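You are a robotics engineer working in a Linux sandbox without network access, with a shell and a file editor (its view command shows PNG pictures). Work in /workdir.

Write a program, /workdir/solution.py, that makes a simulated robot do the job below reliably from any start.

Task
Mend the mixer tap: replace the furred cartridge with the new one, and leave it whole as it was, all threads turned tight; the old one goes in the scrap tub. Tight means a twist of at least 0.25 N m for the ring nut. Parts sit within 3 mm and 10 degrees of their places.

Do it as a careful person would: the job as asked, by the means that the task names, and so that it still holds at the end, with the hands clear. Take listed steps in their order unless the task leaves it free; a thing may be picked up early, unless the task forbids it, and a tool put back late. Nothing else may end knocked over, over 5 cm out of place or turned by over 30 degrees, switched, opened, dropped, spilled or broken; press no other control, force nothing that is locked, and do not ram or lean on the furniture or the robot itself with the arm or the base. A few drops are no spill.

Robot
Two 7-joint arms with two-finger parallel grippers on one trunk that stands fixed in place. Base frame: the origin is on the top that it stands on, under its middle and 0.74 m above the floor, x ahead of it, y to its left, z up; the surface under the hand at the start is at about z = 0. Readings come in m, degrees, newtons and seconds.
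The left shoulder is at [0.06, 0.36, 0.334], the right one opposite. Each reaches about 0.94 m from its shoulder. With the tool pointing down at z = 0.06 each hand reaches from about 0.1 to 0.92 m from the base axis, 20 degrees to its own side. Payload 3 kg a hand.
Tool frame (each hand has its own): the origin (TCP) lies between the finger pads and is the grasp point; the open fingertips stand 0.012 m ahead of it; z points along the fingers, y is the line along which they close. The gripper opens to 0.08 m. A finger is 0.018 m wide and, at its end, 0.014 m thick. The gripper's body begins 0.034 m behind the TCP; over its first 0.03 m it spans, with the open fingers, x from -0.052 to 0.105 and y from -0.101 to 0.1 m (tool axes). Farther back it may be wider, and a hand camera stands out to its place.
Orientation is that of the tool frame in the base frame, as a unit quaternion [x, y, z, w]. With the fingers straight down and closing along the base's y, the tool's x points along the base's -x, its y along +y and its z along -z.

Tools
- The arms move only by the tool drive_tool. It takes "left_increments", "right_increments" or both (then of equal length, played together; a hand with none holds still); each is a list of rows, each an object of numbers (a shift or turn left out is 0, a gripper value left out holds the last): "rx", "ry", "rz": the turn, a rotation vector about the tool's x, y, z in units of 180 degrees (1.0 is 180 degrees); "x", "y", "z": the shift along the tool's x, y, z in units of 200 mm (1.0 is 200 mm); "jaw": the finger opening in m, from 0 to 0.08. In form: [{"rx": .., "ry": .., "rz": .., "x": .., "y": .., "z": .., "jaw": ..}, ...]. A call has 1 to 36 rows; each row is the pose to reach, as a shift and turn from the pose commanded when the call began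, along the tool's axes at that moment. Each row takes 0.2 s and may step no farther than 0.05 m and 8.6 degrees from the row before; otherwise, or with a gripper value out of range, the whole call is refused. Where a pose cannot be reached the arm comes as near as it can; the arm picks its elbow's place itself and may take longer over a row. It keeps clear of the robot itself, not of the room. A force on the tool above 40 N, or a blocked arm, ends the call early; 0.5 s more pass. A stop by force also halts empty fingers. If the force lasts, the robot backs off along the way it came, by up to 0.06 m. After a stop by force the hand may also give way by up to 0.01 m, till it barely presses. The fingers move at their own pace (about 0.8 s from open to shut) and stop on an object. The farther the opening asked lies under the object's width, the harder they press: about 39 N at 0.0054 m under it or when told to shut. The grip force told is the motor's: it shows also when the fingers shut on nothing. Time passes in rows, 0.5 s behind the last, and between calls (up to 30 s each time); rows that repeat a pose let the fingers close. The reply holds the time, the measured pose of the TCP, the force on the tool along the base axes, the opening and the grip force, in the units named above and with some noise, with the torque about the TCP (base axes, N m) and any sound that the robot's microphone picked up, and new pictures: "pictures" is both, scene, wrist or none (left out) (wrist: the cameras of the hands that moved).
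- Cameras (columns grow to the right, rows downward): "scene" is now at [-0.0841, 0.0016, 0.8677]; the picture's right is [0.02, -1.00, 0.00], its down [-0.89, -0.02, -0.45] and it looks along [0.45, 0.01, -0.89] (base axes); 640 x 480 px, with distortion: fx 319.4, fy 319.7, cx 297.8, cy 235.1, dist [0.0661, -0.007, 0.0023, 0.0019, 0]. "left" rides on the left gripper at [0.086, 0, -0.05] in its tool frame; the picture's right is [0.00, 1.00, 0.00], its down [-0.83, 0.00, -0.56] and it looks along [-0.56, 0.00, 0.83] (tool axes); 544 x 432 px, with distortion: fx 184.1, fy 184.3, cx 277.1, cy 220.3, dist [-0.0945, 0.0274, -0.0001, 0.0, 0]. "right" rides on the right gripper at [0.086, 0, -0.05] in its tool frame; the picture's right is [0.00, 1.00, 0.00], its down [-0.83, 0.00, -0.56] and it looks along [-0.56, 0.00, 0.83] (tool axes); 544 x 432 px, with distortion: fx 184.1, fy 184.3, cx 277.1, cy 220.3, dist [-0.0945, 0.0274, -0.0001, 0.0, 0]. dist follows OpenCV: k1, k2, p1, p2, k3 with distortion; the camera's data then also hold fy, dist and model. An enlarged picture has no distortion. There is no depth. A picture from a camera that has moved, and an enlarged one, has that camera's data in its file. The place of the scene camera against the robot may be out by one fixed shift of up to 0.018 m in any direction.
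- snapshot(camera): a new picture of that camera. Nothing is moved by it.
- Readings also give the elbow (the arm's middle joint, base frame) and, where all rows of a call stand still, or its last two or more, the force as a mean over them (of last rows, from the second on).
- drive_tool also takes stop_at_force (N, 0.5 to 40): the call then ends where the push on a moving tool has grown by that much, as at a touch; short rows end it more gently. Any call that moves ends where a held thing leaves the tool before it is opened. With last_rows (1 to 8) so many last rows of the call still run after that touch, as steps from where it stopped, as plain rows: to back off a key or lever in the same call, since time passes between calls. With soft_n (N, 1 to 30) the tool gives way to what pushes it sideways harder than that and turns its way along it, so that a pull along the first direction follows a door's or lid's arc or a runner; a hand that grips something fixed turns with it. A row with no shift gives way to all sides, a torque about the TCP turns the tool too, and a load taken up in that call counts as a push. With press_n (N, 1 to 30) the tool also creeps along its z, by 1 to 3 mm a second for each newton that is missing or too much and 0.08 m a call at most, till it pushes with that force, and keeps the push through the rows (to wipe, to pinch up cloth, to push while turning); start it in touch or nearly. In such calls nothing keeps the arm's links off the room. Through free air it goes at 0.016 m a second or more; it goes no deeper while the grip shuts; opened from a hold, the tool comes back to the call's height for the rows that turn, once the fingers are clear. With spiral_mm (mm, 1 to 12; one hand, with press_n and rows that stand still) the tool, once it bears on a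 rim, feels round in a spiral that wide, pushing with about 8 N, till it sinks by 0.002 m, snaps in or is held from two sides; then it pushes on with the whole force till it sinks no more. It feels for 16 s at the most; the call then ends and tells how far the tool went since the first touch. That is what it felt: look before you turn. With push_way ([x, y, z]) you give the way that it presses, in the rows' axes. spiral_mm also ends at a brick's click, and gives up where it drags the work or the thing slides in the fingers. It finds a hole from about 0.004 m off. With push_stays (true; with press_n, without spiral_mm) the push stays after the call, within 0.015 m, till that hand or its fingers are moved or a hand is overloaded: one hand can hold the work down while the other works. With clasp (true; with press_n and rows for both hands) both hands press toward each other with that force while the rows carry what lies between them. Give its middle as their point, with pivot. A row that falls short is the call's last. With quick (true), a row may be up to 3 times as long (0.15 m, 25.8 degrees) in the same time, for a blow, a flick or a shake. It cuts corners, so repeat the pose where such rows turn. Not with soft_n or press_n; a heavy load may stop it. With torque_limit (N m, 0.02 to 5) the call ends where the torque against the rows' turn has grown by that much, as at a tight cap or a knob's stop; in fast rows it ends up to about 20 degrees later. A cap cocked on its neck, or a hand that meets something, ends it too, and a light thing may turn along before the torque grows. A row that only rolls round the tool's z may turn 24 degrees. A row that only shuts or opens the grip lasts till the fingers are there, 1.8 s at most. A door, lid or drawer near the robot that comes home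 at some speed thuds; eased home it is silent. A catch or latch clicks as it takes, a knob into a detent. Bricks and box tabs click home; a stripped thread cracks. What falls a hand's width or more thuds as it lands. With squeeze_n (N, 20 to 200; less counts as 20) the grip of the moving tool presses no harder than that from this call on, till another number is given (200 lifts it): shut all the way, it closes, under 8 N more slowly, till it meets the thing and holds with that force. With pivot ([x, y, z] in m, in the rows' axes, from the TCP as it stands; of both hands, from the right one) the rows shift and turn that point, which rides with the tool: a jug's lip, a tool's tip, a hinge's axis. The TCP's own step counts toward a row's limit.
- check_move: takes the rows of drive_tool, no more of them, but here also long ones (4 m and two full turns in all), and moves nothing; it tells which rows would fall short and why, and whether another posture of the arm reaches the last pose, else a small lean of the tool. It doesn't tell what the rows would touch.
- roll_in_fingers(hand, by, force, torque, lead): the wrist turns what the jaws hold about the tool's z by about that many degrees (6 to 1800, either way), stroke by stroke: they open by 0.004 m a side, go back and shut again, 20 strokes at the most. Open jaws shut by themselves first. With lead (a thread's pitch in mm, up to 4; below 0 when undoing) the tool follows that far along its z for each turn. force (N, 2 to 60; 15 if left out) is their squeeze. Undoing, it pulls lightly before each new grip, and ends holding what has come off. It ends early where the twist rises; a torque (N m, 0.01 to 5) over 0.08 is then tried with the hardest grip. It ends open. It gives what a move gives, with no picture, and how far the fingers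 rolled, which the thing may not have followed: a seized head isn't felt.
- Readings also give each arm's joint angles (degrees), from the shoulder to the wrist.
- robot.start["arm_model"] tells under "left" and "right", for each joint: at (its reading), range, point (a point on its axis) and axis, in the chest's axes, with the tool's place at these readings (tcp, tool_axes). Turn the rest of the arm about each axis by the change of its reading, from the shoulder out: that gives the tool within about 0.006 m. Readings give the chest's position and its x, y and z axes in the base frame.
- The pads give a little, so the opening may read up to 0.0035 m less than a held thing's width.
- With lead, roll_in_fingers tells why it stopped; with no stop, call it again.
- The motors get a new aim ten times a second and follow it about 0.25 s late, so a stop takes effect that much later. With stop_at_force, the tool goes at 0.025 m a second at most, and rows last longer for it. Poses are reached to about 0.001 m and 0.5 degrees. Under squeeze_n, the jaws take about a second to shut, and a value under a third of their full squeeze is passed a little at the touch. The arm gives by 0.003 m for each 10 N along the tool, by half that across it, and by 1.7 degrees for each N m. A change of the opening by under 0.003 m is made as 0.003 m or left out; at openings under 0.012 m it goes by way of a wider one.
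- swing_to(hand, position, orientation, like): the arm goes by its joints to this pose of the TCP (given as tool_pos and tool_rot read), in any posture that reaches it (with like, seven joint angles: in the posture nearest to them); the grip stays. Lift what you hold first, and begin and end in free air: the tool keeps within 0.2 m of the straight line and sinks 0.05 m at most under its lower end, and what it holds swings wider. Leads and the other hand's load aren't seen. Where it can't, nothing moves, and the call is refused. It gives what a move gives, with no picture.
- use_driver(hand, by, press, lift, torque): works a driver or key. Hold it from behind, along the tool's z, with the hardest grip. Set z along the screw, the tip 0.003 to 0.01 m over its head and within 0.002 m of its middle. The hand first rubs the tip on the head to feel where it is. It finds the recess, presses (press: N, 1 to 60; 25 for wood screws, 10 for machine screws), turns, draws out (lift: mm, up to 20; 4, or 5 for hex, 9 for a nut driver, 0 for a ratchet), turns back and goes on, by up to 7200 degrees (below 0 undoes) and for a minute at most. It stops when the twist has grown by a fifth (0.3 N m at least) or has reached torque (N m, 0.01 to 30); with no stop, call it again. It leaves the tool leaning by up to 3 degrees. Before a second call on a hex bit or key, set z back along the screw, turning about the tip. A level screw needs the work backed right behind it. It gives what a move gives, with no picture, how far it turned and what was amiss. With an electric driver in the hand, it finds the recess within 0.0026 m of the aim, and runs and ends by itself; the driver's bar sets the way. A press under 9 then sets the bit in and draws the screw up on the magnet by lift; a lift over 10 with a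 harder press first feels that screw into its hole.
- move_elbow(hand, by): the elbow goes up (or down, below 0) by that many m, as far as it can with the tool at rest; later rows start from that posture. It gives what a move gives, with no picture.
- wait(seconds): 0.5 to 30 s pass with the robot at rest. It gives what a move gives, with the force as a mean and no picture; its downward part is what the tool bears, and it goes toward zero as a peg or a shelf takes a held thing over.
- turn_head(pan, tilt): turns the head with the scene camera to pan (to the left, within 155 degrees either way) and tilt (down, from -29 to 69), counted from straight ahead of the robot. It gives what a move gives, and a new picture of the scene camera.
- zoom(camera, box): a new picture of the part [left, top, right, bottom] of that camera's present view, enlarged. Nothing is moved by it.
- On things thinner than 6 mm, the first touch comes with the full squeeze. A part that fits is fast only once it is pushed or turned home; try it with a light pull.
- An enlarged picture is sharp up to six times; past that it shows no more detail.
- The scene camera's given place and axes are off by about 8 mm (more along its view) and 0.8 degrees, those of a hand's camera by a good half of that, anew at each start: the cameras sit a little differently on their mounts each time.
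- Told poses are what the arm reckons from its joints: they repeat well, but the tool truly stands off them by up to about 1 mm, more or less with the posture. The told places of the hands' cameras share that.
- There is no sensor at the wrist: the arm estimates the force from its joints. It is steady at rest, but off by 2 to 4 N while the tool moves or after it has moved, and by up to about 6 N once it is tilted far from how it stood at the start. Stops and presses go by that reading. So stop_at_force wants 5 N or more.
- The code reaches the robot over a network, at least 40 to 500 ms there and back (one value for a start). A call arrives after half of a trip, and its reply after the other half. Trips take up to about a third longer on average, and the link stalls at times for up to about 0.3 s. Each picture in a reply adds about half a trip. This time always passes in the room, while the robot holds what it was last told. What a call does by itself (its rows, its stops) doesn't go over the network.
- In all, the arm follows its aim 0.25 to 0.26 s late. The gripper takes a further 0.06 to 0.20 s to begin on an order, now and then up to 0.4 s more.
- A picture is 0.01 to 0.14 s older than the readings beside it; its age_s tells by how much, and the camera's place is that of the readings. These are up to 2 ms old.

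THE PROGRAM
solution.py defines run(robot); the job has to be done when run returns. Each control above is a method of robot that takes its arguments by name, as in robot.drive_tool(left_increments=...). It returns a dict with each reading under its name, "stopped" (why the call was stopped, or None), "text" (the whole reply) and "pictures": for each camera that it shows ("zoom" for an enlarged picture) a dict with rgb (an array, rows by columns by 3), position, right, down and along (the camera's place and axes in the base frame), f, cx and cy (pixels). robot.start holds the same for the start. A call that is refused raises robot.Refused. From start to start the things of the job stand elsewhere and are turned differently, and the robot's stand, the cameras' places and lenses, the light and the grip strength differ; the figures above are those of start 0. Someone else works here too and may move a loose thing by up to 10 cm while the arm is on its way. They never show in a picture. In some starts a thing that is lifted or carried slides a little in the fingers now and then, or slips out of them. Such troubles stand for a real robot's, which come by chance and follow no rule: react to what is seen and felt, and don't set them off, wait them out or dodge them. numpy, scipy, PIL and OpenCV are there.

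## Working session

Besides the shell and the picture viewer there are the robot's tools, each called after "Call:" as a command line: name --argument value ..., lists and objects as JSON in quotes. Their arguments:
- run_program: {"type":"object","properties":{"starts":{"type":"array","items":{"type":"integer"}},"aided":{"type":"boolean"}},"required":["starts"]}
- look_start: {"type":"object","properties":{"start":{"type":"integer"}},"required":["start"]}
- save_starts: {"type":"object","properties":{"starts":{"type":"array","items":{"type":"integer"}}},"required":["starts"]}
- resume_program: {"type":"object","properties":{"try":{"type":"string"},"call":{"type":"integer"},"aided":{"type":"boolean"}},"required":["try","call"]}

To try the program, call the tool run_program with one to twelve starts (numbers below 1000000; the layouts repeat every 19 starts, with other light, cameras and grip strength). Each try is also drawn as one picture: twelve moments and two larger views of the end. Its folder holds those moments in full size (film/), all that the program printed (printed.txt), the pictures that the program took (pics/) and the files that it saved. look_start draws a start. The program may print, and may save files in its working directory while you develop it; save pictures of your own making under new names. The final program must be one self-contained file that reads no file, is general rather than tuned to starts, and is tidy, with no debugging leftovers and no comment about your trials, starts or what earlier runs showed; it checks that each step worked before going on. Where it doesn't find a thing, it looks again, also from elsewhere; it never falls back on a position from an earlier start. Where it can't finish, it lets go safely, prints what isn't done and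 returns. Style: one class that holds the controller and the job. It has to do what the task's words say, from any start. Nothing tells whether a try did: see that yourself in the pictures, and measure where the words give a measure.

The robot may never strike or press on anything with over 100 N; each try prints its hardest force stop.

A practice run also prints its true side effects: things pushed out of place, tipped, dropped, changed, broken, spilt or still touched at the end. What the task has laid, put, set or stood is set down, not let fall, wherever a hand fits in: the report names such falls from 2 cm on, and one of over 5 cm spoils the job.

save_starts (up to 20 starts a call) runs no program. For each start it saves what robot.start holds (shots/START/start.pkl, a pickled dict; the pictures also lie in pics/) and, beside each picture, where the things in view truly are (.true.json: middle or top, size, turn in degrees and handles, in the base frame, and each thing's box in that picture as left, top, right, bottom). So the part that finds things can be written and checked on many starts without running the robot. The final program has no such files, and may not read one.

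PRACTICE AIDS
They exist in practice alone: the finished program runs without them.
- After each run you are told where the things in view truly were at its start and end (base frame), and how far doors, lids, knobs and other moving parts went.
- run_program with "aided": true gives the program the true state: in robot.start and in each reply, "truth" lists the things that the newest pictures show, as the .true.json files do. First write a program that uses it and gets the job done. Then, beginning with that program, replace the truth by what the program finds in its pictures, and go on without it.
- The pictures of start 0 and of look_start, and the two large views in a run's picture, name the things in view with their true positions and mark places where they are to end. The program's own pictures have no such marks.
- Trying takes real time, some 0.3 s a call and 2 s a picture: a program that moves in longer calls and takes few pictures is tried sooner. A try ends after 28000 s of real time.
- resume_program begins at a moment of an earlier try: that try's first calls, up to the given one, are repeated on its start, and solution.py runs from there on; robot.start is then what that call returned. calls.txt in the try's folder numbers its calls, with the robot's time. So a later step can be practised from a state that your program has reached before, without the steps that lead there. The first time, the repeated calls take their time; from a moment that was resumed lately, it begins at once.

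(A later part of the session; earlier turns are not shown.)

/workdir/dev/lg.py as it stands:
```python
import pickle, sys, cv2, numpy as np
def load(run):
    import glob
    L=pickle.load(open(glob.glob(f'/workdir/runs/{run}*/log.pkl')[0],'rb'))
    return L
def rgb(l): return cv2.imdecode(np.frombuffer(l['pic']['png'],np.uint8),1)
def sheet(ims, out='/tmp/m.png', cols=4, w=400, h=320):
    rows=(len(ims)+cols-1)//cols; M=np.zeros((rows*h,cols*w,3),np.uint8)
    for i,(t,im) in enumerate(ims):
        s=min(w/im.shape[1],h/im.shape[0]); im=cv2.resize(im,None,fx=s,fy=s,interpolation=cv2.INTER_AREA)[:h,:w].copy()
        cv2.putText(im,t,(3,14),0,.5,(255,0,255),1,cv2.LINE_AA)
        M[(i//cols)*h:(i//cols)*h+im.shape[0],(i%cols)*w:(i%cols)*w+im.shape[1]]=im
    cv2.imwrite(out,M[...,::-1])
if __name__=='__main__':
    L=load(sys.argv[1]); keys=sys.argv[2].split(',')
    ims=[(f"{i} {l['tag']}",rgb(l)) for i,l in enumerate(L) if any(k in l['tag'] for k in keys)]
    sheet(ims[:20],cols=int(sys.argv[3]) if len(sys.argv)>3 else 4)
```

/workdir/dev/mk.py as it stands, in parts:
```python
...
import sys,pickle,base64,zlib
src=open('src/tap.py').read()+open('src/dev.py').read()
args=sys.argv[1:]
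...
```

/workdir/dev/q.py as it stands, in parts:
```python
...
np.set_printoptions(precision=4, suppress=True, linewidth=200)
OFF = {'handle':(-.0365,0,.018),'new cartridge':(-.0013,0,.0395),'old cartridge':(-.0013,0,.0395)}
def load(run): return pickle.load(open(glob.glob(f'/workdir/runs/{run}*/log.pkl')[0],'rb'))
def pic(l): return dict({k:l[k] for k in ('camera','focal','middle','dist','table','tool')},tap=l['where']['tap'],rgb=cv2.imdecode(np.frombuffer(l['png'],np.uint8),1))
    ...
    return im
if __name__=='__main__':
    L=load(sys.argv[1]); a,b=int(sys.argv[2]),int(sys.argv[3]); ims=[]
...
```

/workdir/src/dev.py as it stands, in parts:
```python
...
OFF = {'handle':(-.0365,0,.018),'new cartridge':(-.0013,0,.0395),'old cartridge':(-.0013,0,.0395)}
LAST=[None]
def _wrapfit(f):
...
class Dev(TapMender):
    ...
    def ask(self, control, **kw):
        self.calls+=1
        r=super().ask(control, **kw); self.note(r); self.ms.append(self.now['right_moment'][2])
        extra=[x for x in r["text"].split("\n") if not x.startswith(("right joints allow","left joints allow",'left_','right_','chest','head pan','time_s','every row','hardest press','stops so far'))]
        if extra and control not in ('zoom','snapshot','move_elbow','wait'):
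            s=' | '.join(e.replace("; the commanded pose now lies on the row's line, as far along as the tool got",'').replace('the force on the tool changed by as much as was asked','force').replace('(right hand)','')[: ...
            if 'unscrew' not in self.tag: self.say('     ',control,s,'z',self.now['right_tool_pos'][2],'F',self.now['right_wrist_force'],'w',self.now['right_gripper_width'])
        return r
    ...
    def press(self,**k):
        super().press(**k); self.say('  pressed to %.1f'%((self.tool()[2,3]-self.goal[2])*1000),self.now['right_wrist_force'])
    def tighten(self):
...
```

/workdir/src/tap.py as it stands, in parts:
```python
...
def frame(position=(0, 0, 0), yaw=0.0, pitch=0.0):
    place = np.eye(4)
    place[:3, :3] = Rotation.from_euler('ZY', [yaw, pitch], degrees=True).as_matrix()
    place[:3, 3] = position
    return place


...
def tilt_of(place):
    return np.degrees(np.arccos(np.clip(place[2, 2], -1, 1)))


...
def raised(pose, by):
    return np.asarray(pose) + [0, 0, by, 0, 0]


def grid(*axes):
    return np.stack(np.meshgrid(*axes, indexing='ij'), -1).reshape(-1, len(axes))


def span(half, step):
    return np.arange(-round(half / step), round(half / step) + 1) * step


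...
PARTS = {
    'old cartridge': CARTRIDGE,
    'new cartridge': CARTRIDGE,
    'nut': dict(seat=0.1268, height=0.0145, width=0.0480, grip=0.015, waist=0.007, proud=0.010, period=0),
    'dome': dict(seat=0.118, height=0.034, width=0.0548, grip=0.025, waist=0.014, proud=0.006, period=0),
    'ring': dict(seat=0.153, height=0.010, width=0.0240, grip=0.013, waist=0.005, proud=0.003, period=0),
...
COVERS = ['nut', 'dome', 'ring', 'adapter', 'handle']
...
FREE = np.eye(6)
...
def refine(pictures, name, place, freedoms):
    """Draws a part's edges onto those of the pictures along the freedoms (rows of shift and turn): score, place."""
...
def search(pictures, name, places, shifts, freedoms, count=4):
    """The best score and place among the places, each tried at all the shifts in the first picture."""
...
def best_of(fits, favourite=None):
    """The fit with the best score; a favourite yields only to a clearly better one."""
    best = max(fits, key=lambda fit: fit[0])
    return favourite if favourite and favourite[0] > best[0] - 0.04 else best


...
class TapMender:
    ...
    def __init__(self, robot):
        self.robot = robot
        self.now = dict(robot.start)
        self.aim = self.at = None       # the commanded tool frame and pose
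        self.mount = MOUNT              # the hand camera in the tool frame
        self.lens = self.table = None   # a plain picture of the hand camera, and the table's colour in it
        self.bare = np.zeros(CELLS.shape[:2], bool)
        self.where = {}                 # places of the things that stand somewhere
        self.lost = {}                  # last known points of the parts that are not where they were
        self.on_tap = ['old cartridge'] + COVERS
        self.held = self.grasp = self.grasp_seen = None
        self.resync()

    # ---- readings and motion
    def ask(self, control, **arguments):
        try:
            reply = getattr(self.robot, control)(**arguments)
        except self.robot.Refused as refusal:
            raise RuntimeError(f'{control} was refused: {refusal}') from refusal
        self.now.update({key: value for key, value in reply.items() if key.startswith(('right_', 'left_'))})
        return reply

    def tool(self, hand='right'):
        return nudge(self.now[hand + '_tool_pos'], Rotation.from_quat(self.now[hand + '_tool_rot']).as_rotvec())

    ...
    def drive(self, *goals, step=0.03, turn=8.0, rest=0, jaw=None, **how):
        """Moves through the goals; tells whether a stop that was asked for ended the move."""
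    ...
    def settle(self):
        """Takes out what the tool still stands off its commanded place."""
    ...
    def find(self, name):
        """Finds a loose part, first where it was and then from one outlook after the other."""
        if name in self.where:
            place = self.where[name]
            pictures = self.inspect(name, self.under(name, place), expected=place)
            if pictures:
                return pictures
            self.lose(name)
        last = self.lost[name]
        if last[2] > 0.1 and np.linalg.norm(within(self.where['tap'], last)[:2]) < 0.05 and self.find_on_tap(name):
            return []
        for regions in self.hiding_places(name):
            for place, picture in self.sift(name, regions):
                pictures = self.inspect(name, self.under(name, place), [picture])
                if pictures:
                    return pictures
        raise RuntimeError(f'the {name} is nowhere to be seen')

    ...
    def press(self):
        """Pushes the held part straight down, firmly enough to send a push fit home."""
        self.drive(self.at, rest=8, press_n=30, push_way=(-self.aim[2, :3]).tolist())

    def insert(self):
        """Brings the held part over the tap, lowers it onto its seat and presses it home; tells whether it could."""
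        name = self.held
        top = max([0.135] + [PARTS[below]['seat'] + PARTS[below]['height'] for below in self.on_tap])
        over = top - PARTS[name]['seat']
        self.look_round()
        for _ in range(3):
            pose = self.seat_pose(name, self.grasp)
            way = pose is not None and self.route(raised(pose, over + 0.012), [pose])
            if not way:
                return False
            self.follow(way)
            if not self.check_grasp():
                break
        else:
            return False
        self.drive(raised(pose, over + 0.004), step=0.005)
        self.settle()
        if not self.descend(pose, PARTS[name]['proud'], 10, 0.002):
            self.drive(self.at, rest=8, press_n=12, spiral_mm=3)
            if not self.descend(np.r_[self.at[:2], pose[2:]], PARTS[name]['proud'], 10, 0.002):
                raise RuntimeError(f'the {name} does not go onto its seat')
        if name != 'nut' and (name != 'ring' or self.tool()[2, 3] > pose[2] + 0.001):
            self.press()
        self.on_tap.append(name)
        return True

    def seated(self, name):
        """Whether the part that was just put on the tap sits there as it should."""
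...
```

View /workdir/runs/031_start10/film.png

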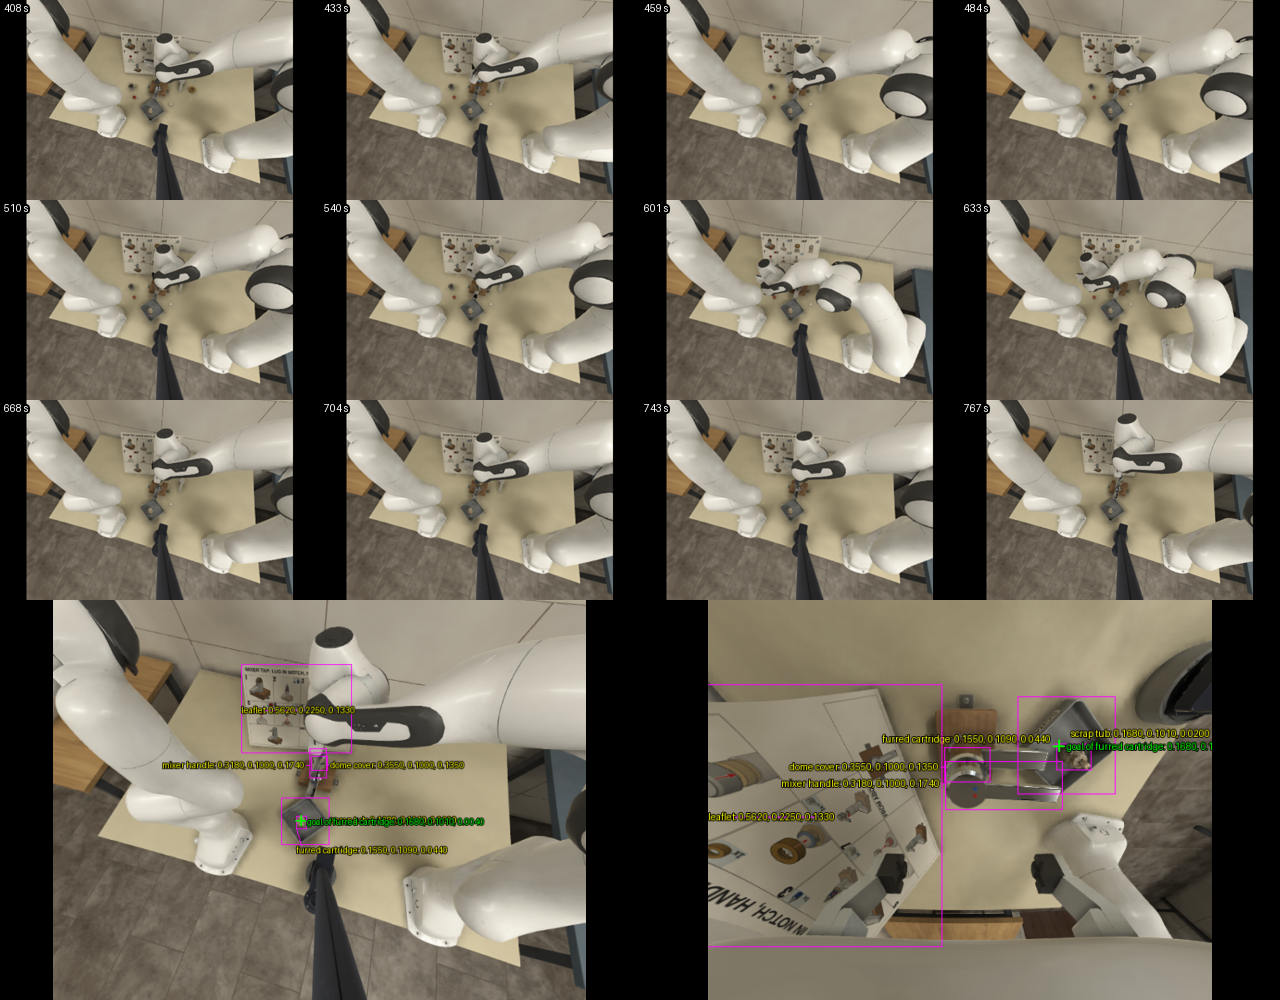

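```bash
cd /workdir; cat > dev/n1.py <<'EOF'
exec(open('/workdir/dev/q.py').read().split("if __name__")[0])
import time
for run in sys.argv[1:]:
    L=[l for l in load(run) if l['tag'].endswith('find_on_tap')]
    for a,b in zip(L[::2],L[1::2]):
        pictures=[pic(a),pic(b)]; out=[]
        for name in ['new cartridge']+COVERS:
            seat=a['where']['tap']@frame((0,0,PARTS[name]['seat']))
            fit = refine(pictures, name, seat, FREE[[0, 1, 2, 5]])
            places = [seat @ frame(yaw=yaw) for yaw in range(0, PARTS[name]['period'] or 1, 10)]
            shifts = grid(span(0.009, 0.003), span(0.009, 0.003), np.arange(0, 0.05, 0.003))
            score, place = best_of([search(pictures, name, places, shifts, FREE, 8)], fit)
            out.append('%s %.2f %s %.0f'%(name[:4],score,((place-seat)[:3,3]*1000).round(0),tilt_of(place)))
        print(run,a['call'],list(a['lost']),' | '.join(out))
EOF
python dev/n1.py 031
```

```text
031 443 ['ring'] new  0.34 [ 0.  1. -1.] 0 | nut 0.32 [0. 0. 8.] 4 | dome 0.65 [ 0.  0. -0.] 0 | ring 0.76 [ 1.  1. -1.] 0 | adap 0.29 [-3. -3.  6.] 0 | hand 0.14 [-6.  0.  3.] 5
031 478 ['adapter'] new  0.28 [11.  3.  2.] 4 | nut 0.29 [0. 0. 9.] 4 | dome 0.64 [-0.  0. -0.] 0 | ring 0.48 [-0. -0. -2.] 7 | adap 0.70 [0. 0. 0.] 0 | hand 0.13 [  1. -11.  -0.] 4
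031 519 ['handle'] new  0.22 [-6. -8.  2.] 3 | nut 0.22 [ 1. -5. -0.] 6 | dome 0.39 [-0.  0. -0.] 0 | ring 0.18 [-8. -4.  0.] 13 | adap 0.30 [-6.  0.  0.] 7 | hand 0.73 [-0.  0. -0.] 0
```

```bash
cd /workdir; python - <<'EOF'
s=open('src/tap.py').read()
def rep(a,b,n=1):
    global s
    assert s.count(a)==n,(a,s.count(a))
    s=s.replace(a,b)
rep('''        self.held = self.grasp = self.grasp_seen = None
''','''        self.held = self.grasp = self.grasp_seen = None
        self.snapped = False
''')
rep('''if key.startswith(('right_', 'left_'))})
''','''if key.startswith(('right_', 'left_'))})
        self.snapped |= 'snap' in reply['text'].partition('heard:')[2]
''')
rep('''        self.drive(raised(pose, over + 0.004), step=0.005)
        self.settle()
''','''        self.drive(raised(pose, over + 0.004), step=0.005)
        self.settle()
        self.snapped = False
''')
rep('''            self.press()
        self.on_tap.append(name)
''','''            self.press()
        if name in ('dome', 'handle') and not self.snapped:
            self.drive(raised(self.at, -0.014), step=0.001, stop_at_force=35)
        self.on_tap.append(name)
''')
open('src/tap.py','w').write(s)
d=open('src/dev.py').read()
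d=d.replace("        self.calls+=1\n","        self.calls+=1\n        if self.t>CAP: raise Exception('time cap')\n")
d=d.replace("LAST=[None]","LAST=[None]; CAP=2000")
d=d.replace("""self.goal[2])*1000),self.now['right_wrist_force'])""","""self.goal[2])*1000),self.now['right_wrist_force'],'then',self.ask('wait',seconds=.5)['right_wrist_force'],self.tool()[2,3],self.at[2])""")
open('src/dev.py','w').write(d)
EOF
python dev/mk.py
```

```text
(no output)
```

Call:
run_program --starts '[1,4,2,15,14,16,17,6]' --aided true

```text
start 1: the program ran to its end; ended at 584 s after 811 calls; force stops 0; side effects: none; picture: runs/032_start1/film.png
truly, at the start (base frame, m): new cartridge middle [0.273, -0.073, 0.04], turned 28.0 degrees; dome cover middle [0.355, 0.05, 0.135], turned -90.0 degrees; mixer handle middle [0.318, 0.05, 0.174], turned -90.0 degrees; scrap tub top [0.308, -0.241, 0.004], turned 26.0 degrees; leaflet middle [0.567, -0.037, 0.133], turned -96.0 degrees
truly, at the end (base frame, m): new cartridge middle [0.273, -0.073, 0.04], turned 28.0 degrees; hot stop ring middle [0.154, 0.127, 0.005], turned -112.0 degrees; stem adapter middle [0.416, 0.248, 0.008], turned -90.0 degrees; ring nut middle [0.355, 0.05, 0.139], turned 40.0 degrees; dome cover middle [0.234, 0.326, 0.017], turned -60.0 degrees; mixer handle middle [0.258, 0.234, 0.018], turned -90.0 degrees; furred cartridge middle [0.353, 0.05, 0.135], turned -90.0 degrees; scrap tub top [0.308, -0.241, 0.004], turned 26.0 degrees; leaflet middle [0.567, -0.037, 0.133], turned -96.0 degrees; scrap tub middle [0.308, -0.241, 0.02], turned 26.0 degrees
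       check_move right hand would fall short: row 12, 13 (row 12: the arm would meet the other arm; short by 0.026 m and 4.0 degrees; another posture of the arm reaches the last pose) z 0.205 F [1.6, -0.3, -2.0] w 0.0478
 405.6 #806       check_move right hand would fall short: row 26, 27 (row 26: the arm would meet the other arm; short by 0.031 m and 0.0 degrees; another posture of the arm reaches the last pose) z 0.205 F [1.6, -0.3, -2.0] w 0.0478
 577.9 #807       drive_tool stopped in row 22 : force z 0.1449 F [-1.7, 0.9, -1.8] w 0.0478
 579.2 #808       drive_tool stopped in row 2 : force z 0.1449 F [-1.8, 1.1, -1.8] w 0.0478
 579.2 #808   descend False over 132.9 side [0.  0.1] [  0.3552   0.0495   0.012  169.2173  -0.2173]
Could not take off the nut: there is no place to set the nut down. Not done: take off the nut, scrap the old cartridge, fit the new cartridge, fit the nut, fit the dome, fit the ring, fit the adapter, fit the handle, draw the hand clear.
real 671 s cpu 25 s
.........................................................................................................................................................................................................................................................................................................................................................................................................................................................................................................................................................................................................................................................................................................................................................................................................................................................................................................................................................................................................................................................................................................................................................................................................................................................................................................................................................................................................................................................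...................................................................................................

start 4: the program ran to its end; ended at 950 s after 629 calls; force stops 1, the hardest at 41 N; side effects: none; picture: runs/032_start4/film.png
truly, at the start (base frame, m): new cartridge middle [0.173, -0.158, 0.04], turned 153.0 degrees; dome cover middle [0.305, 0.05, 0.135], turned -90.0 degrees; mixer handle middle [0.268, 0.05, 0.174], turned -90.0 degrees; scrap tub top [0.318, -0.135, 0.004], turned -79.0 degrees; leaflet middle [0.516, -0.035, 0.133], turned -89.0 degrees
truly, at the end (base frame, m): dome cover middle [0.305, 0.05, 0.135], turned -90.0 degrees; mixer handle middle [0.268, 0.05, 0.174], turned -89.0 degrees; furred cartridge middle [0.313, -0.139, 0.044], turned -49.0 degrees; scrap tub top [0.318, -0.135, 0.004], turned -79.0 degrees; leaflet middle [0.516, -0.035, 0.133], turned -89.0 degrees; scrap tub middle [0.318, -0.135, 0.02], turned -79.0 degrees
1  0.2496  0.075  -0.4385 -0.    ]
 905.6 #598   look handle q 0.80 at [0.3101 0.2496 0.0003] yaw -0.3 tilt 0.3 | err [ 0.6 -0.   0.3] yaw -0 tilt 0
 915.5 #605   hold handle q 0.76 seen-grasp [ 0.3 -0.1 -0.1] pitch 0.5  err [0.6 0.2 0.3] yaw -0 tilt 0
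 924.0 #612   hold handle q 0.69 seen-grasp [ 0.4 -0.2 -0.1] pitch 0.5  err [ 0.1  0.4 -0. ] yaw -1 tilt 0
 932.1 #616       drive_tool stopped in row 15 : force z 0.1774 F [-0.6, 0.6, -0.3] w 0.046
 932.1 #616   descend True over 1.3 side [0.2 0.1] [0.3048 0.05   0.1761 0.0798 0.3443]
 934.6 #617       drive_tool heard: snap z 0.1764 F [-5.1, -11.8, 28.7] w 0.046
 935.9 #618   pressed to 0.3 [-5.1, -11.8, 28.7] then [-5.2, -11.8, 28.8] 0.1764 0.1764
 947.3 #628   on tap? handle q 0.73 at [0.3052 0.05   0.1557] yaw 0.3 tilt 0.0 | err [ 0.7 -0.2 -0.3] yaw -1 tilt 0
 947.3 #628   SEATED handle [ 0.2 -0.2 -0.3]
 947.3 #628 STEP withdraw
The tap is whole again with the new cartridge in it, and the old one is in the tub.
real 736 s cpu 32 s
............................................................................................................................................................................................................................................................................................................................................................................................................................................................................................................................................................................................................................................................................................................................................................................................................................................................................................................................................................................................................................................................................................................................................................................................................................................................................................................................................................................................................................................................................................................................................................

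start 2: the program ran to its end; ended at 766 s after 538 calls; force stops 0; side effects: none; picture: runs/032_start2/film.png
truly, at the start (base frame, m): new cartridge middle [0.14, -0.027, 0.04], turned 134.0 degrees; dome cover middle [0.255, 0.2, 0.135], turned -90.0 degrees; mixer handle middle [0.218, 0.2, 0.174], turned -90.0 degrees; scrap tub top [0.18, -0.174, 0.004], turned -57.0 degrees; leaflet middle [0.476, 0.27, 0.133], turned -80.0 degrees
truly, at the end (base frame, m): dome cover middle [0.255, 0.2, 0.135], turned -89.0 degrees; mixer handle middle [0.218, 0.2, 0.174], turned -90.0 degrees; furred cartridge middle [0.179, -0.173, 0.044], turned -32.0 degrees; scrap tub top [0.18, -0.174, 0.004], turned -57.0 degrees; leaflet middle [0.476, 0.27, 0.133], turned -80.0 degrees
rr [ 0.9  0.9 -0. ] yaw -1 tilt 0
 723.2 #503   grasp handle [0.     0.     0.0698] [ 0.3104  0.0104  0.075  -0.8295 -0.    ]
 727.6 #506   look handle q 0.83 at [0.3103 0.0103 0.0002] yaw -0.9 tilt 0.0 | err [0.8 0.9 0.2] yaw -1 tilt 0
 736.1 #513   hold handle q 0.77 seen-grasp [ 0.3 -0.  -0.3] pitch 0.5  err [0.8 0.8 0.2] yaw -1 tilt 0
 743.4 #520   hold handle q 0.69 seen-grasp [-0.1  0.  -0.3] pitch 0.5  err [0.2 0.4 0. ] yaw -1 tilt 1
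 751.2 #525   descend True over 0.9 side [0.3 0.1] [ 0.2547  0.2002  0.1763 -0.9722  0.2241]
 753.5 #526       drive_tool heard: snap z 0.1763 F [-4.8, -11.1, 29.7] w 0.046
 754.6 #527   pressed to -0.0 [-4.8, -11.1, 29.7] then [-4.9, -11.1, 29.6] 0.1763 0.1763
 764.3 #537   on tap? handle q 0.73 at [0.2549 0.2    0.1558] yaw -0.7 tilt 0.0 | err [ 0.4  0.5 -0.2] yaw -1 tilt 0
 764.3 #537   SEATED handle [ 0.  -0.1 -0.2]
 764.3 #537 STEP withdraw
The tap is whole again with the new cartridge in it, and the old one is in the tub.
real 609 s cpu 28 s
............................................................................................................................................................................................................................................................................................................................................................................................................................................................................................................................................................................................................................................................................................................................................................................................................................................................................................................................................................................................................................................................................................................................................................................................................................................................................................................................................................................................................................................................................................................................................................

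start 15: the program ran to its end; ended at 468 s after 351 calls; force stops 0; side effects: none; picture: runs/032_start15/film.png
truly, at the start (base frame, m): new cartridge middle [0.425, 0.16, 0.04], turned 138.0 degrees; dome cover middle [0.355, 0.1, 0.135], turned -90.0 degrees; mixer handle middle [0.318, 0.1, 0.174], turned -90.0 degrees; scrap tub top [0.154, -0.136, 0.004], turned 35.0 degrees; leaflet middle [0.642, 0.029, 0.133], turned -85.0 degrees
truly, at the end (base frame, m): new cartridge middle [0.425, 0.16, 0.04], turned 138.0 degrees; hot stop ring middle [0.222, 0.25, 0.005], turned -90.0 degrees; stem adapter middle [0.25, -0.051, 0.008], turned -89.0 degrees; ring nut middle [0.161, 0.19, 0.007], turned -128.0 degrees; dome cover middle [0.311, 0.309, 0.017], turned -90.0 degrees; mixer handle middle [0.423, -0.051, 0.018], turned -90.0 degrees; furred cartridge middle [0.293, -0.11, 0.04], turned -90.0 degrees; scrap tub top [0.154, -0.136, 0.004], turned 35.0 degrees; scrap tub middle [0.154, -0.136, 0.02], turned 35.0 degrees; leaflet middle [0.642, 0.029, 0.133], turned -85.0 degrees
t the shoulder); short by 0.006 m and 0.0 degrees; another posture of the arm reaches the last pose) z 0.2079 F [-0.3, -0.9, -2.1] w 0.0238
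 407.9 #340       check_move right hand would fall short: row 23 (row 23: joint 4 at its end (1 is at the shoulder); short by 0.006 m and 0.0 degrees; another posture of the arm reaches the last pose) z 0.2079 F [-0.3, -0.9, -2.1] w 0.0238
Trying again: there is no place to set the old cartridge down.
 455.7 #345   hold old cartridge q 0.65 seen-grasp [-1.   0.2  0.4] pitch 0.7  err [ 0.3  1.1 -0.3] yaw 1 tilt 0
 462.5 #348       drive_tool stopped in row 9 : force z 0.0585 F [0.3, 0.7, -2.2] w 0.0238
 462.5 #348   descend True over 0.3 side [-0.5  0.4] [ 0.295  -0.11    0.0582  0.8021 -0.0008]
Could not scrap the old cartridge: there is no place to set the old cartridge down. Not done: scrap the old cartridge, fit the new cartridge, fit the nut, fit the dome, fit the ring, fit the adapter, fit the handle, draw the hand clear.
real 382 s cpu 17 s
............................................................................................................................................................................................................................................................................................................................................................................................................................................................................................................................................................................................................................................................................................................................................................................................................................................................................................................................................................................................................................................................................................................................................................................................................................................................................................................................................................................................................................................................................................................................................................

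start 14: the program ran to its end; ended at 662 s after 2465 calls; force stops 0; side effects: none; picture: runs/032_start14/film.png
truly, at the start (base frame, m): new cartridge middle [0.428, 0.111, 0.04], turned 10.0 degrees; dome cover middle [0.305, 0.15, 0.135], turned -90.0 degrees; mixer handle middle [0.268, 0.15, 0.174], turned -90.0 degrees; scrap tub top [0.386, -0.15, 0.004], turned 2.0 degrees; leaflet middle [0.581, 0.241, 0.133], turned -85.0 degrees
truly, at the end (base frame, m): new cartridge middle [0.428, 0.111, 0.04], turned 10.0 degrees; hot stop ring middle [0.22, 0.34, 0.005], turned 60.0 degrees; stem adapter middle [0.371, 0.01, 0.008], turned 0.0 degrees; dome cover middle [0.305, 0.15, 0.135], turned -90.0 degrees; mixer handle middle [0.218, -0.024, 0.018], turned -30.0 degrees; scrap tub top [0.386, -0.15, 0.004], turned 2.0 degrees; leaflet middle [0.581, 0.241, 0.133], turned -85.0 degrees
he arm would meet the other arm; short by 0.047 m and 0.0 degrees; another posture of the arm reaches the last pose) z 0.0558 F [-0.6, -0.5, -0.9] w 0.0789
 564.5 #2463       check_move right hand would fall short: row 1, 2, 3 (row 1: the arm would meet the other arm; short by 0.046 m and 0.0 degrees; another posture of the arm reaches the last pose) z 0.0558 F [-0.6, -0.5, -0.9] w 0.0789
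Trying again: the fingers cannot get at the dome.
 661.6 #2465       drive_tool right hand out of reach, approached as far as the arm can: row 1 (row 1: the arm would meet the other arm; short by 0.03 m and 0.0 degrees) z 0.0558 F [-0.7, -0.4, -1.1] w 0.0789
The hand may not be clear: the arm was stopped on its way: out of reach.
Could not take off the dome: the fingers cannot get at the dome. Not done: take off the dome, take off the nut, scrap the old cartridge, fit the new cartridge, fit the nut, fit the dome, fit the ring, fit the adapter, fit the handle, draw the hand clear.
real 701 s cpu 35 s
............................................................................................................................................................................................................................................................................................................................................................................................................................................................................................................................................................................................................................................................................................................................................................................................................................................................................................................................................................................................................................................................................................................................................................................................................................................................................................................................................................................................................................................................................................................................................................

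start 16: the program ran to its end; ended at 780 s after 568 calls; force stops 0; side effects: none; picture: runs/032_start16/film.png
truly, at the start (base frame, m): new cartridge middle [0.256, 0.149, 0.04], turned 145.0 degrees; dome cover middle [0.355, 0.1, 0.135], turned -90.0 degrees; mixer handle middle [0.318, 0.1, 0.174], turned -90.0 degrees; scrap tub top [0.291, -0.177, 0.004], turned -99.0 degrees; leaflet middle [0.54, 0.189, 0.133], turned -83.0 degrees
truly, at the end (base frame, m): new cartridge middle [0.354, 0.1, 0.134], turned -91.0 degrees; dome cover middle [0.355, 0.1, 0.135], turned -90.0 degrees; mixer handle middle [0.318, 0.1, 0.174], turned -90.0 degrees; furred cartridge middle [0.287, -0.174, 0.044], turned -51.0 degrees; scrap tub top [0.291, -0.177, 0.004], turned -99.0 degrees; leaflet middle [0.54, 0.189, 0.133], turned -83.0 degrees; scrap tub middle [0.291, -0.177, 0.02], turned -99.0 degrees
 | err [0.4 0.8 0.1] yaw -1 tilt 0
 739.0 #535   grasp handle [0.     0.     0.0698] [ 0.2949  0.2953  0.0752 -0.8098 -0.    ]
 743.0 #538   look handle q 0.83 at [0.2949 0.2953 0.0001] yaw -0.9 tilt 0.1 | err [0.5 0.8 0.2] yaw -1 tilt 0
 752.0 #545   hold handle q 0.75 seen-grasp [ 0.4 -0.2 -0.1] pitch 0.3  err [0.5 0.7 0.2] yaw -1 tilt 0
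 759.4 #552   hold handle q 0.70 seen-grasp [ 0.4 -0.2 -0.1] pitch 0.3  err [0.5 0.6 0.2] yaw -0 tilt 1
 765.2 #555   descend True over 1.3 side [0.1 0.5] [ 0.3548  0.1001  0.1759 -0.5647 -0.2315]
 767.6 #556       drive_tool heard: snap z 0.1759 F [-3.7, -10.6, 28.6] w 0.046
 768.6 #557   pressed to 0.0 [-3.7, -10.6, 28.6] then [-3.8, -10.5, 28.5] 0.1759 0.1759
 778.2 #567   on tap? handle q 0.74 at [0.3553 0.1001 0.1557] yaw -0.5 tilt 0.0 | err [ 0.8  0.4 -0.3] yaw -0 tilt 0
 778.2 #567   SEATED handle [ 0.3  0.1 -0.3]
 778.2 #567 STEP withdraw
The tap is whole again with the new cartridge in it, and the old one is in the tub.
real 595 s cpu 27 s
............................................................................................................................................................................................................................................................................................................................................................................................................................................................................................................................................................................................................................................................................................................................................................................................................................................................................................................................................................................................................................................................................................................................................................................................................................................................................................................................................................................................................................................................................................................................................................

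start 17: the program ran to its end; ended at 208 s after 517 calls; force stops 0; side effects: none; picture: runs/032_start17/film.png
truly, at the start (base frame, m): new cartridge middle [0.202, 0.187, 0.04], turned 39.0 degrees; dome cover middle [0.355, 0.15, 0.135], turned -90.0 degrees; mixer handle middle [0.318, 0.15, 0.174], turned -90.0 degrees; scrap tub top [0.307, -0.068, 0.004], turned 32.0 degrees; leaflet middle [0.58, 0.147, 0.133], turned -83.0 degrees; scrap tub middle [0.307, -0.068, 0.02], turned 32.0 degrees
truly, at the end (base frame, m): new cartridge middle [0.202, 0.187, 0.04], turned 39.0 degrees; dome cover middle [0.355, 0.15, 0.135], turned -90.0 degrees; mixer handle middle [0.203, 0.307, 0.018], turned -60.0 degrees; scrap tub top [0.307, -0.068, 0.004], turned 32.0 degrees; leaflet middle [0.58, 0.147, 0.133], turned -83.0 degrees; scrap tub middle [0.307, -0.068, 0.02], turned 32.0 degrees
 0.026 m and 0.0 degrees; another posture of the arm reaches the last pose) z 0.0752 F [1.1, -0.3, -0.5] w 0.0799
 189.7 #515       check_move right hand would fall short: row 1 (row 1: the arm would meet the other arm; short by 0.026 m and 0.0 degrees; another posture of the arm reaches the last pose) z 0.0752 F [1.1, -0.3, -0.5] w 0.0799
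Trying again: the fingers cannot get at the adapter.
 208.4 #517       drive_tool right hand out of reach, approached as far as the arm can: row 1 (row 1: the arm would meet the other arm; short by 0.029 m and 0.0 degrees) z 0.0761 F [-0.2, -1.2, -2.4] w 0.0799
The hand may not be clear: the arm was stopped on its way: out of reach.
Could not take off the adapter: the fingers cannot get at the adapter. Not done: take off the adapter, take off the ring, take off the dome, take off the nut, scrap the old cartridge, fit the new cartridge, fit the nut, fit the dome, fit the ring, fit the adapter, fit the handle, draw the hand clear.
real 159 s cpu 13 s
............................................................................................................................................................................................................................................................................................................................................................................................................................................................................................................................................................................................................................................................................................................................................................................................................................................................................................................................................................................................................................................................................................................................................................................................................................................................................................................................................................................................................................................................................................................................................................

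start 6: the program ran to its end; ended at 1100 s after 873 calls; force stops 0; side effects: none; picture: runs/032_start6/film.png
truly, at the start (base frame, m): new cartridge middle [0.112, 0.016, 0.04], turned 35.0 degrees; dome cover middle [0.355, 0.1, 0.135], turned -90.0 degrees; mixer handle middle [0.318, 0.1, 0.174], turned -90.0 degrees; scrap tub top [0.409, -0.103, 0.004], turned -74.0 degrees; leaflet middle [0.638, 0.114, 0.133], turned -91.0 degrees; scrap tub middle [0.409, -0.103, 0.02], turned -74.0 degrees
truly, at the end (base frame, m): new cartridge middle [0.353, 0.1, 0.135], turned -90.0 degrees; hot stop ring middle [0.43, 0.251, 0.005], turned -61.0 degrees; stem adapter middle [0.22, 0.249, 0.008], turned -90.0 degrees; dome cover middle [0.355, 0.1, 0.135], turned -90.0 degrees; mixer handle middle [0.213, -0.05, 0.018], turned -90.0 degrees; scrap tub top [0.409, -0.103, 0.004], turned -74.0 degrees; leaflet middle [0.638, 0.114, 0.133], turned -91.0 degrees; scrap tub middle [0.409, -0.103, 0.02], turned -74.0 degrees
9 at [0.4302 0.2494 0.    ] yaw 30.0 tilt 0.1 | err [ 1.2 -0.6 -0. ] yaw 1 tilt 0
1068.6 #847   inspect ring [0.4302 0.2494 0.    ] q 0.93 at [0.4299 0.2497 0.    ] yaw 30.0 tilt 0.1 | err [ 0.9 -0.3 -0. ] yaw 1 tilt 0
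1068.6 #848   grasp ring [ 0.    15.     0.048] [ 0.4299  0.2497  0.0549 30.0002 15.    ]
1073.1 #851   look ring q 0.91 at [ 0.4299  0.2497 -0.0004] yaw 30.0 tilt 0.1 | err [ 0.8 -0.3 -0.4] yaw 1 tilt 0
1081.7 #858   hold ring q 0.80 seen-grasp [ 0.9 -0.  -1.2] pitch 15.0  err [ 0.7 -0.  -0.4] yaw 1 tilt 0
1088.2 #866   hold ring q 0.83 seen-grasp [ 0.7 -0.  -1.1] pitch 15.2  err [-0.1 -0.4 -0.1] yaw 1 tilt 0
1093.4 #868   descend True over -0.7 side [0.3 0.9] [ 0.43    0.25    0.0153 30.2476 14.9447]
1097.1 #871   look ring q 0.89 at [0.4305 0.2509 0.    ] yaw 30.0 tilt 0.1 | err [ 0.4 -0.1 -0. ] yaw 1 tilt 0
Could not fit the ring: the fingers did not close on the ring. Not done: fit the ring, fit the adapter, fit the handle, draw the hand clear.
real 825 s cpu 37 s
............................................................................................................................................................................................................................................................................................................................................................................................................................................................................................................................................................................................................................................................................................................................................................................................................................................................................................................................................................................................................................................................................................................................................................................................................................................................................................................................................................................................................................................................................................................................................................
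```

```bash
cd /workdir; cat > dev/sh.sh <<'EOF'
#!/bin/bash
# sh.sh run [pattern-from]  : log with check_move lines squeezed
python3 - "$@" <<'PY'
import sys,re,glob
t=open(glob.glob('/workdir/runs/%s/printed.txt'%sys.argv[1])[0]).read().split('\n')
go=len(sys.argv)<3; n=0; last=''; out=[]
for l in t:
    if not go and re.search(sys.argv[2],l): go=True
    if not go or l.startswith('....'): continue
    if 'check_move' in l:
        n+=1; last=re.sub(r'right hand would fall short: |another posture.*','',l); continue
    if n: out.append('   [%d x] %s'%(n,last[:150])); n=0
    out.append(l[:190])
print('\n'.join(out[:int(sys.argv[3]) if len(sys.argv)>3 else 400]))
PY
EOF
chmod +x dev/sh.sh; dev/sh.sh 032_start17; echo; dev/sh.sh 032_start14 "take_off ring" 16; echo; dev/sh.sh 032_start1 "take_off nut" 20; echo;  dev/sh.sh 032_start15 "STEP scrap" 14
```

```text
   0.0 #0 STEP survey
   7.2 #3 STEP calibrate
  41.9 #35   tap [0.3543 0.1502 0.    ] yaw -0.32 mount [-0.6 -0.6 -2.3] [ 0.6   0.19 -0.32] leaflet [0.5833 0.1472] 5 tub [ 0.3103 -0.0598] True
  41.9 #35 STEP take_stock
  45.9 #41   sift new cartridge [[0.205, 0.19], [0.315, -0.05]] -> [(np.float64(0.64), [0.201, 0.189, 0.0], 0)]
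  65.2 #55 STEP take_off handle
  65.2 #56   grasp handle [0.     0.     0.0698] [ 0.3543  0.1502  0.231  -0.3206 -0.    ]
  71.3 #59   look handle q 0.64 at [0.3541 0.1502 0.156 ] yaw -1.0 tilt 0.0 | err [-0.4  0.9 -0. ] yaw -1 tilt 0
  78.9 #64   hold handle q 0.68 seen-grasp [ 0.1  0.1 -0.2] pitch 0.2  err [-0.2  0.3  0. ] yaw -0 tilt 0
  81.0 #65       drive_tool heard: pop z 0.1884 F [-1.3, -0.9, -1.6] w 0.0457
  91.0 #73   hold handle q 0.71 seen-grasp [ 0.4  0.1 -0.3] pitch 0.4  err [-0.2  0.5 -0.3] yaw -0 tilt 0
  96.5 #75   descend True over 0.1 side [-0.8  0.8] [ 0.235   0.325   0.0203 29.6567  0.2285]
 100.8 #78   look handle q 0.77 at [0.2349 0.326  0.    ] yaw 29.1 tilt 0.2 | err [0.1 1.2 0. ] yaw -1 tilt 0
 100.8 #78 STEP take_off adapter
   [72 x]  100.8 #150       check_move row 1 (row 1: the arm would meet the other arm; short by 0.026 m and 0.0 degrees; 
Trying again: the fingers cannot get at the adapter.
   [72 x]  119.1 #223       check_move row 1 (row 1: the arm would meet the other arm; short by 0.025 m and 0.0 degrees; 
Trying again: the fingers cannot get at the adapter.
   [72 x]  136.7 #296       check_move row 1 (row 1: the arm would meet the other arm; short by 0.026 m and 0.0 degrees; 
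Trying again: the fingers cannot get at the adapter.
   [72 x]  154.3 #369       check_move row 1 (row 1: the arm would meet the other arm; short by 0.026 m and 0.0 degrees; 
Trying again: the fingers cannot get at the adapter.
   [72 x]  172.0 #442       check_move row 1 (row 1: the arm would meet the other arm; short by 0.026 m and 0.0 degrees; 
Trying again: the fingers cannot get at the adapter.
   [72 x]  189.7 #515       check_move row 1 (row 1: the arm would meet the other arm; short by 0.026 m and 0.0 degrees; 
Trying again: the fingers cannot get at the adapter.
 208.4 #517       drive_tool right hand out of reach, approached as far as the arm can: row 1 (row 1: the arm would meet the other arm; short by 0.029 m and 0.0 degrees) z 0.0761 F [-0.2, -1
The hand may not be clear: the arm was stopped on its way: out of reach.
Could not take off the adapter: the fingers cannot get at the adapter. Not done: take off the adapter, take off the ring, take off the dome, take off the nut, scrap the old cartridge, fit th
real 159 s cpu 13 s


 127.4 #106 STEP take_off ring
 127.4 #107   grasp ring [0.    0.    0.048] [ 0.3049  0.15    0.206   0.0492 -0.    ]
 133.2 #110   look ring q 0.67 at [0.3052 0.1499 0.153 ] yaw 0.0 tilt 0.0 | err [ 0.2 -0.1  0. ] yaw 0 tilt 0
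 143.8 #119   hold ring q 0.62 seen-grasp [-0.3  0.   0.1] pitch 0.5  err [-0.1  0.  -0. ] yaw 0 tilt 0
   [42 x]  147.1 #164       check_move row 28, 29, 30, 31, 32, 33 (row 28: the arm would meet the other arm; short by 0.003 m and 0.0 degrees; no clear posture 
 167.4 #170   hold ring q 0.79 seen-grasp [-0.3 -0.   0.1] pitch 0.5  err [-0.3 -0.3 -0.1] yaw -0 tilt 0
 172.7 #172   descend True over -0.2 side [-0.   0.3] [  0.22     0.34     0.0133 149.9991  -0.2292]
 176.3 #175   look ring q 0.88 at [0.22   0.3401 0.    ] yaw 149.8 tilt 0.2 | err [ 0.1  0.1 -0. ] yaw -0 tilt 0
 176.3 #175 STEP take_off dome
   [1 x]  176.3 #176       check_move row 1, 2, 3 (row 1: the arm would meet the other arm; short by 0.046 m and 0.0 degrees; 
 176.3 #177   grasp dome [0.     0.     0.0788] [ 0.3049  0.15    0.192   0.0492 -0.    ]
 178.7 #178       drive_tool right hand out of reach, approached as far as the arm can: row 1 (row 1: the arm would meet the other arm; short by 0.021 m and 0.0 degrees) z 0.0557 F [-0.4, -0
Trying again: the arm was stopped on its way: out of reach.
   [456 x]  179.8 #635       check_move row 1, 2, 3 (row 1: the arm would meet the other arm; short by 0.046 m and 0.0 degrees; 
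Trying again: the fingers cannot get at the dome.
   [456 x]  276.0 #1092       check_move row 1, 2, 3 (row 1: the arm would meet the other arm; short by 0.046 m and 0.0 degrees; 

 224.8 #169 STEP take_off nut
 224.8 #170   grasp nut [0.    0.    0.072] [ 0.3551  0.05    0.1818  0.2525 -0.    ]
 234.7 #175   look nut q 0.72 at [0.3551 0.05   0.1268] yaw 0.3 tilt 0.0 | err [0.1 0.  0. ] yaw 0 tilt 0
 372.6 #236   hold nut q 0.72 seen-grasp [-0.   0.  -1.6] pitch 0.0  err [ 0.1 -0.2 -0.9] yaw 39 tilt 0
   [80 x]  376.4 #319       check_move row 26, 27 (row 26: the arm would meet the other arm; short by 0.031 m and 0.0 degrees; 
Trying again: there is no place to set the nut down.
   [80 x]  405.6 #401       check_move row 26, 27, 28 (row 26: the arm would meet the other arm; short by 0.031 m and 0.0 degrees; 
Trying again: there is no place to set the nut down.
   [80 x]  405.6 #482       check_move row 26, 27 (row 26: the arm would meet the other arm; short by 0.031 m and 0.0 degrees; 
Trying again: there is no place to set the nut down.
   [80 x]  405.6 #563       check_move row 26, 27 (row 26: the arm would meet the other arm; short by 0.031 m and 0.0 degrees; 
Trying again: there is no place to set the nut down.
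   [80 x]  405.6 #644       check_move row 26, 27 (row 26: the arm would meet the other arm; short by 0.031 m and 0.0 degrees; 
Trying again: there is no place to set the nut down.
   [80 x]  405.6 #725       check_move row 26, 27 (row 26: the arm would meet the other arm; short by 0.031 m and 0.0 degrees; 
Trying again: there is no place to set the nut down.
   [80 x]  405.6 #806       check_move row 26, 27 (row 26: the arm would meet the other arm; short by 0.031 m and 0.0 degrees; 
 577.9 #807       drive_tool stopped in row 22 : force z 0.1449 F [-1.7, 0.9, -1.8] w 0.0478
 579.2 #808       drive_tool stopped in row 2 : force z 0.1449 F [-1.8, 1.1, -1.8] w 0.0478
 579.2 #808   descend False over 132.9 side [0.  0.1] [  0.3552   0.0495   0.012  169.2173  -0.2173]

 386.7 #225 STEP scrap old cartridge
 386.7 #226   grasp old cartridge [0.     0.     0.0478] [ 0.3548  0.1005  0.2143  0.8911 -0.    ]
 392.8 #229   look old cartridge q 0.62 at [0.3547 0.1006 0.0953] yaw 0.6 tilt 0.0 | err [ 0.4  0.6 -0.2] yaw 1 tilt 0
 403.5 #236   hold old cartridge q 0.58 seen-grasp [-0.3  0.2  0.6] pitch 0.1  err [ 0.5  0.8 -0.2] yaw 1 tilt 0
   [16 x]  407.9 #255       check_move row 23 (row 23: joint 4 at its end (1 is at the shoulder); short by 0.006 m and 0.0 degrees; 
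Trying again: there is no place to set the old cartridge down.
   [16 x]  407.9 #272       check_move row 23 (row 23: joint 4 at its end (1 is at the shoulder); short by 0.006 m and 0.0 degrees; 
Trying again: there is no place to set the old cartridge down.
   [16 x]  407.9 #289       check_move row 23 (row 23: joint 4 at its end (1 is at the shoulder); short by 0.006 m and 0.0 degrees; 
Trying again: there is no place to set the old cartridge down.
   [16 x]  407.9 #306       check_move row 23 (row 23: joint 4 at its end (1 is at the shoulder); short by 0.006 m and 0.0 degrees; 
Trying again: there is no place to set the old cartridge down.
   [16 x]  407.9 #323       check_move row 23 (row 23: joint 4 at its end (1 is at the shoulder); short by 0.006 m and 0.0 degrees; 
Trying again: there is no place to set the old cartridge down.
```

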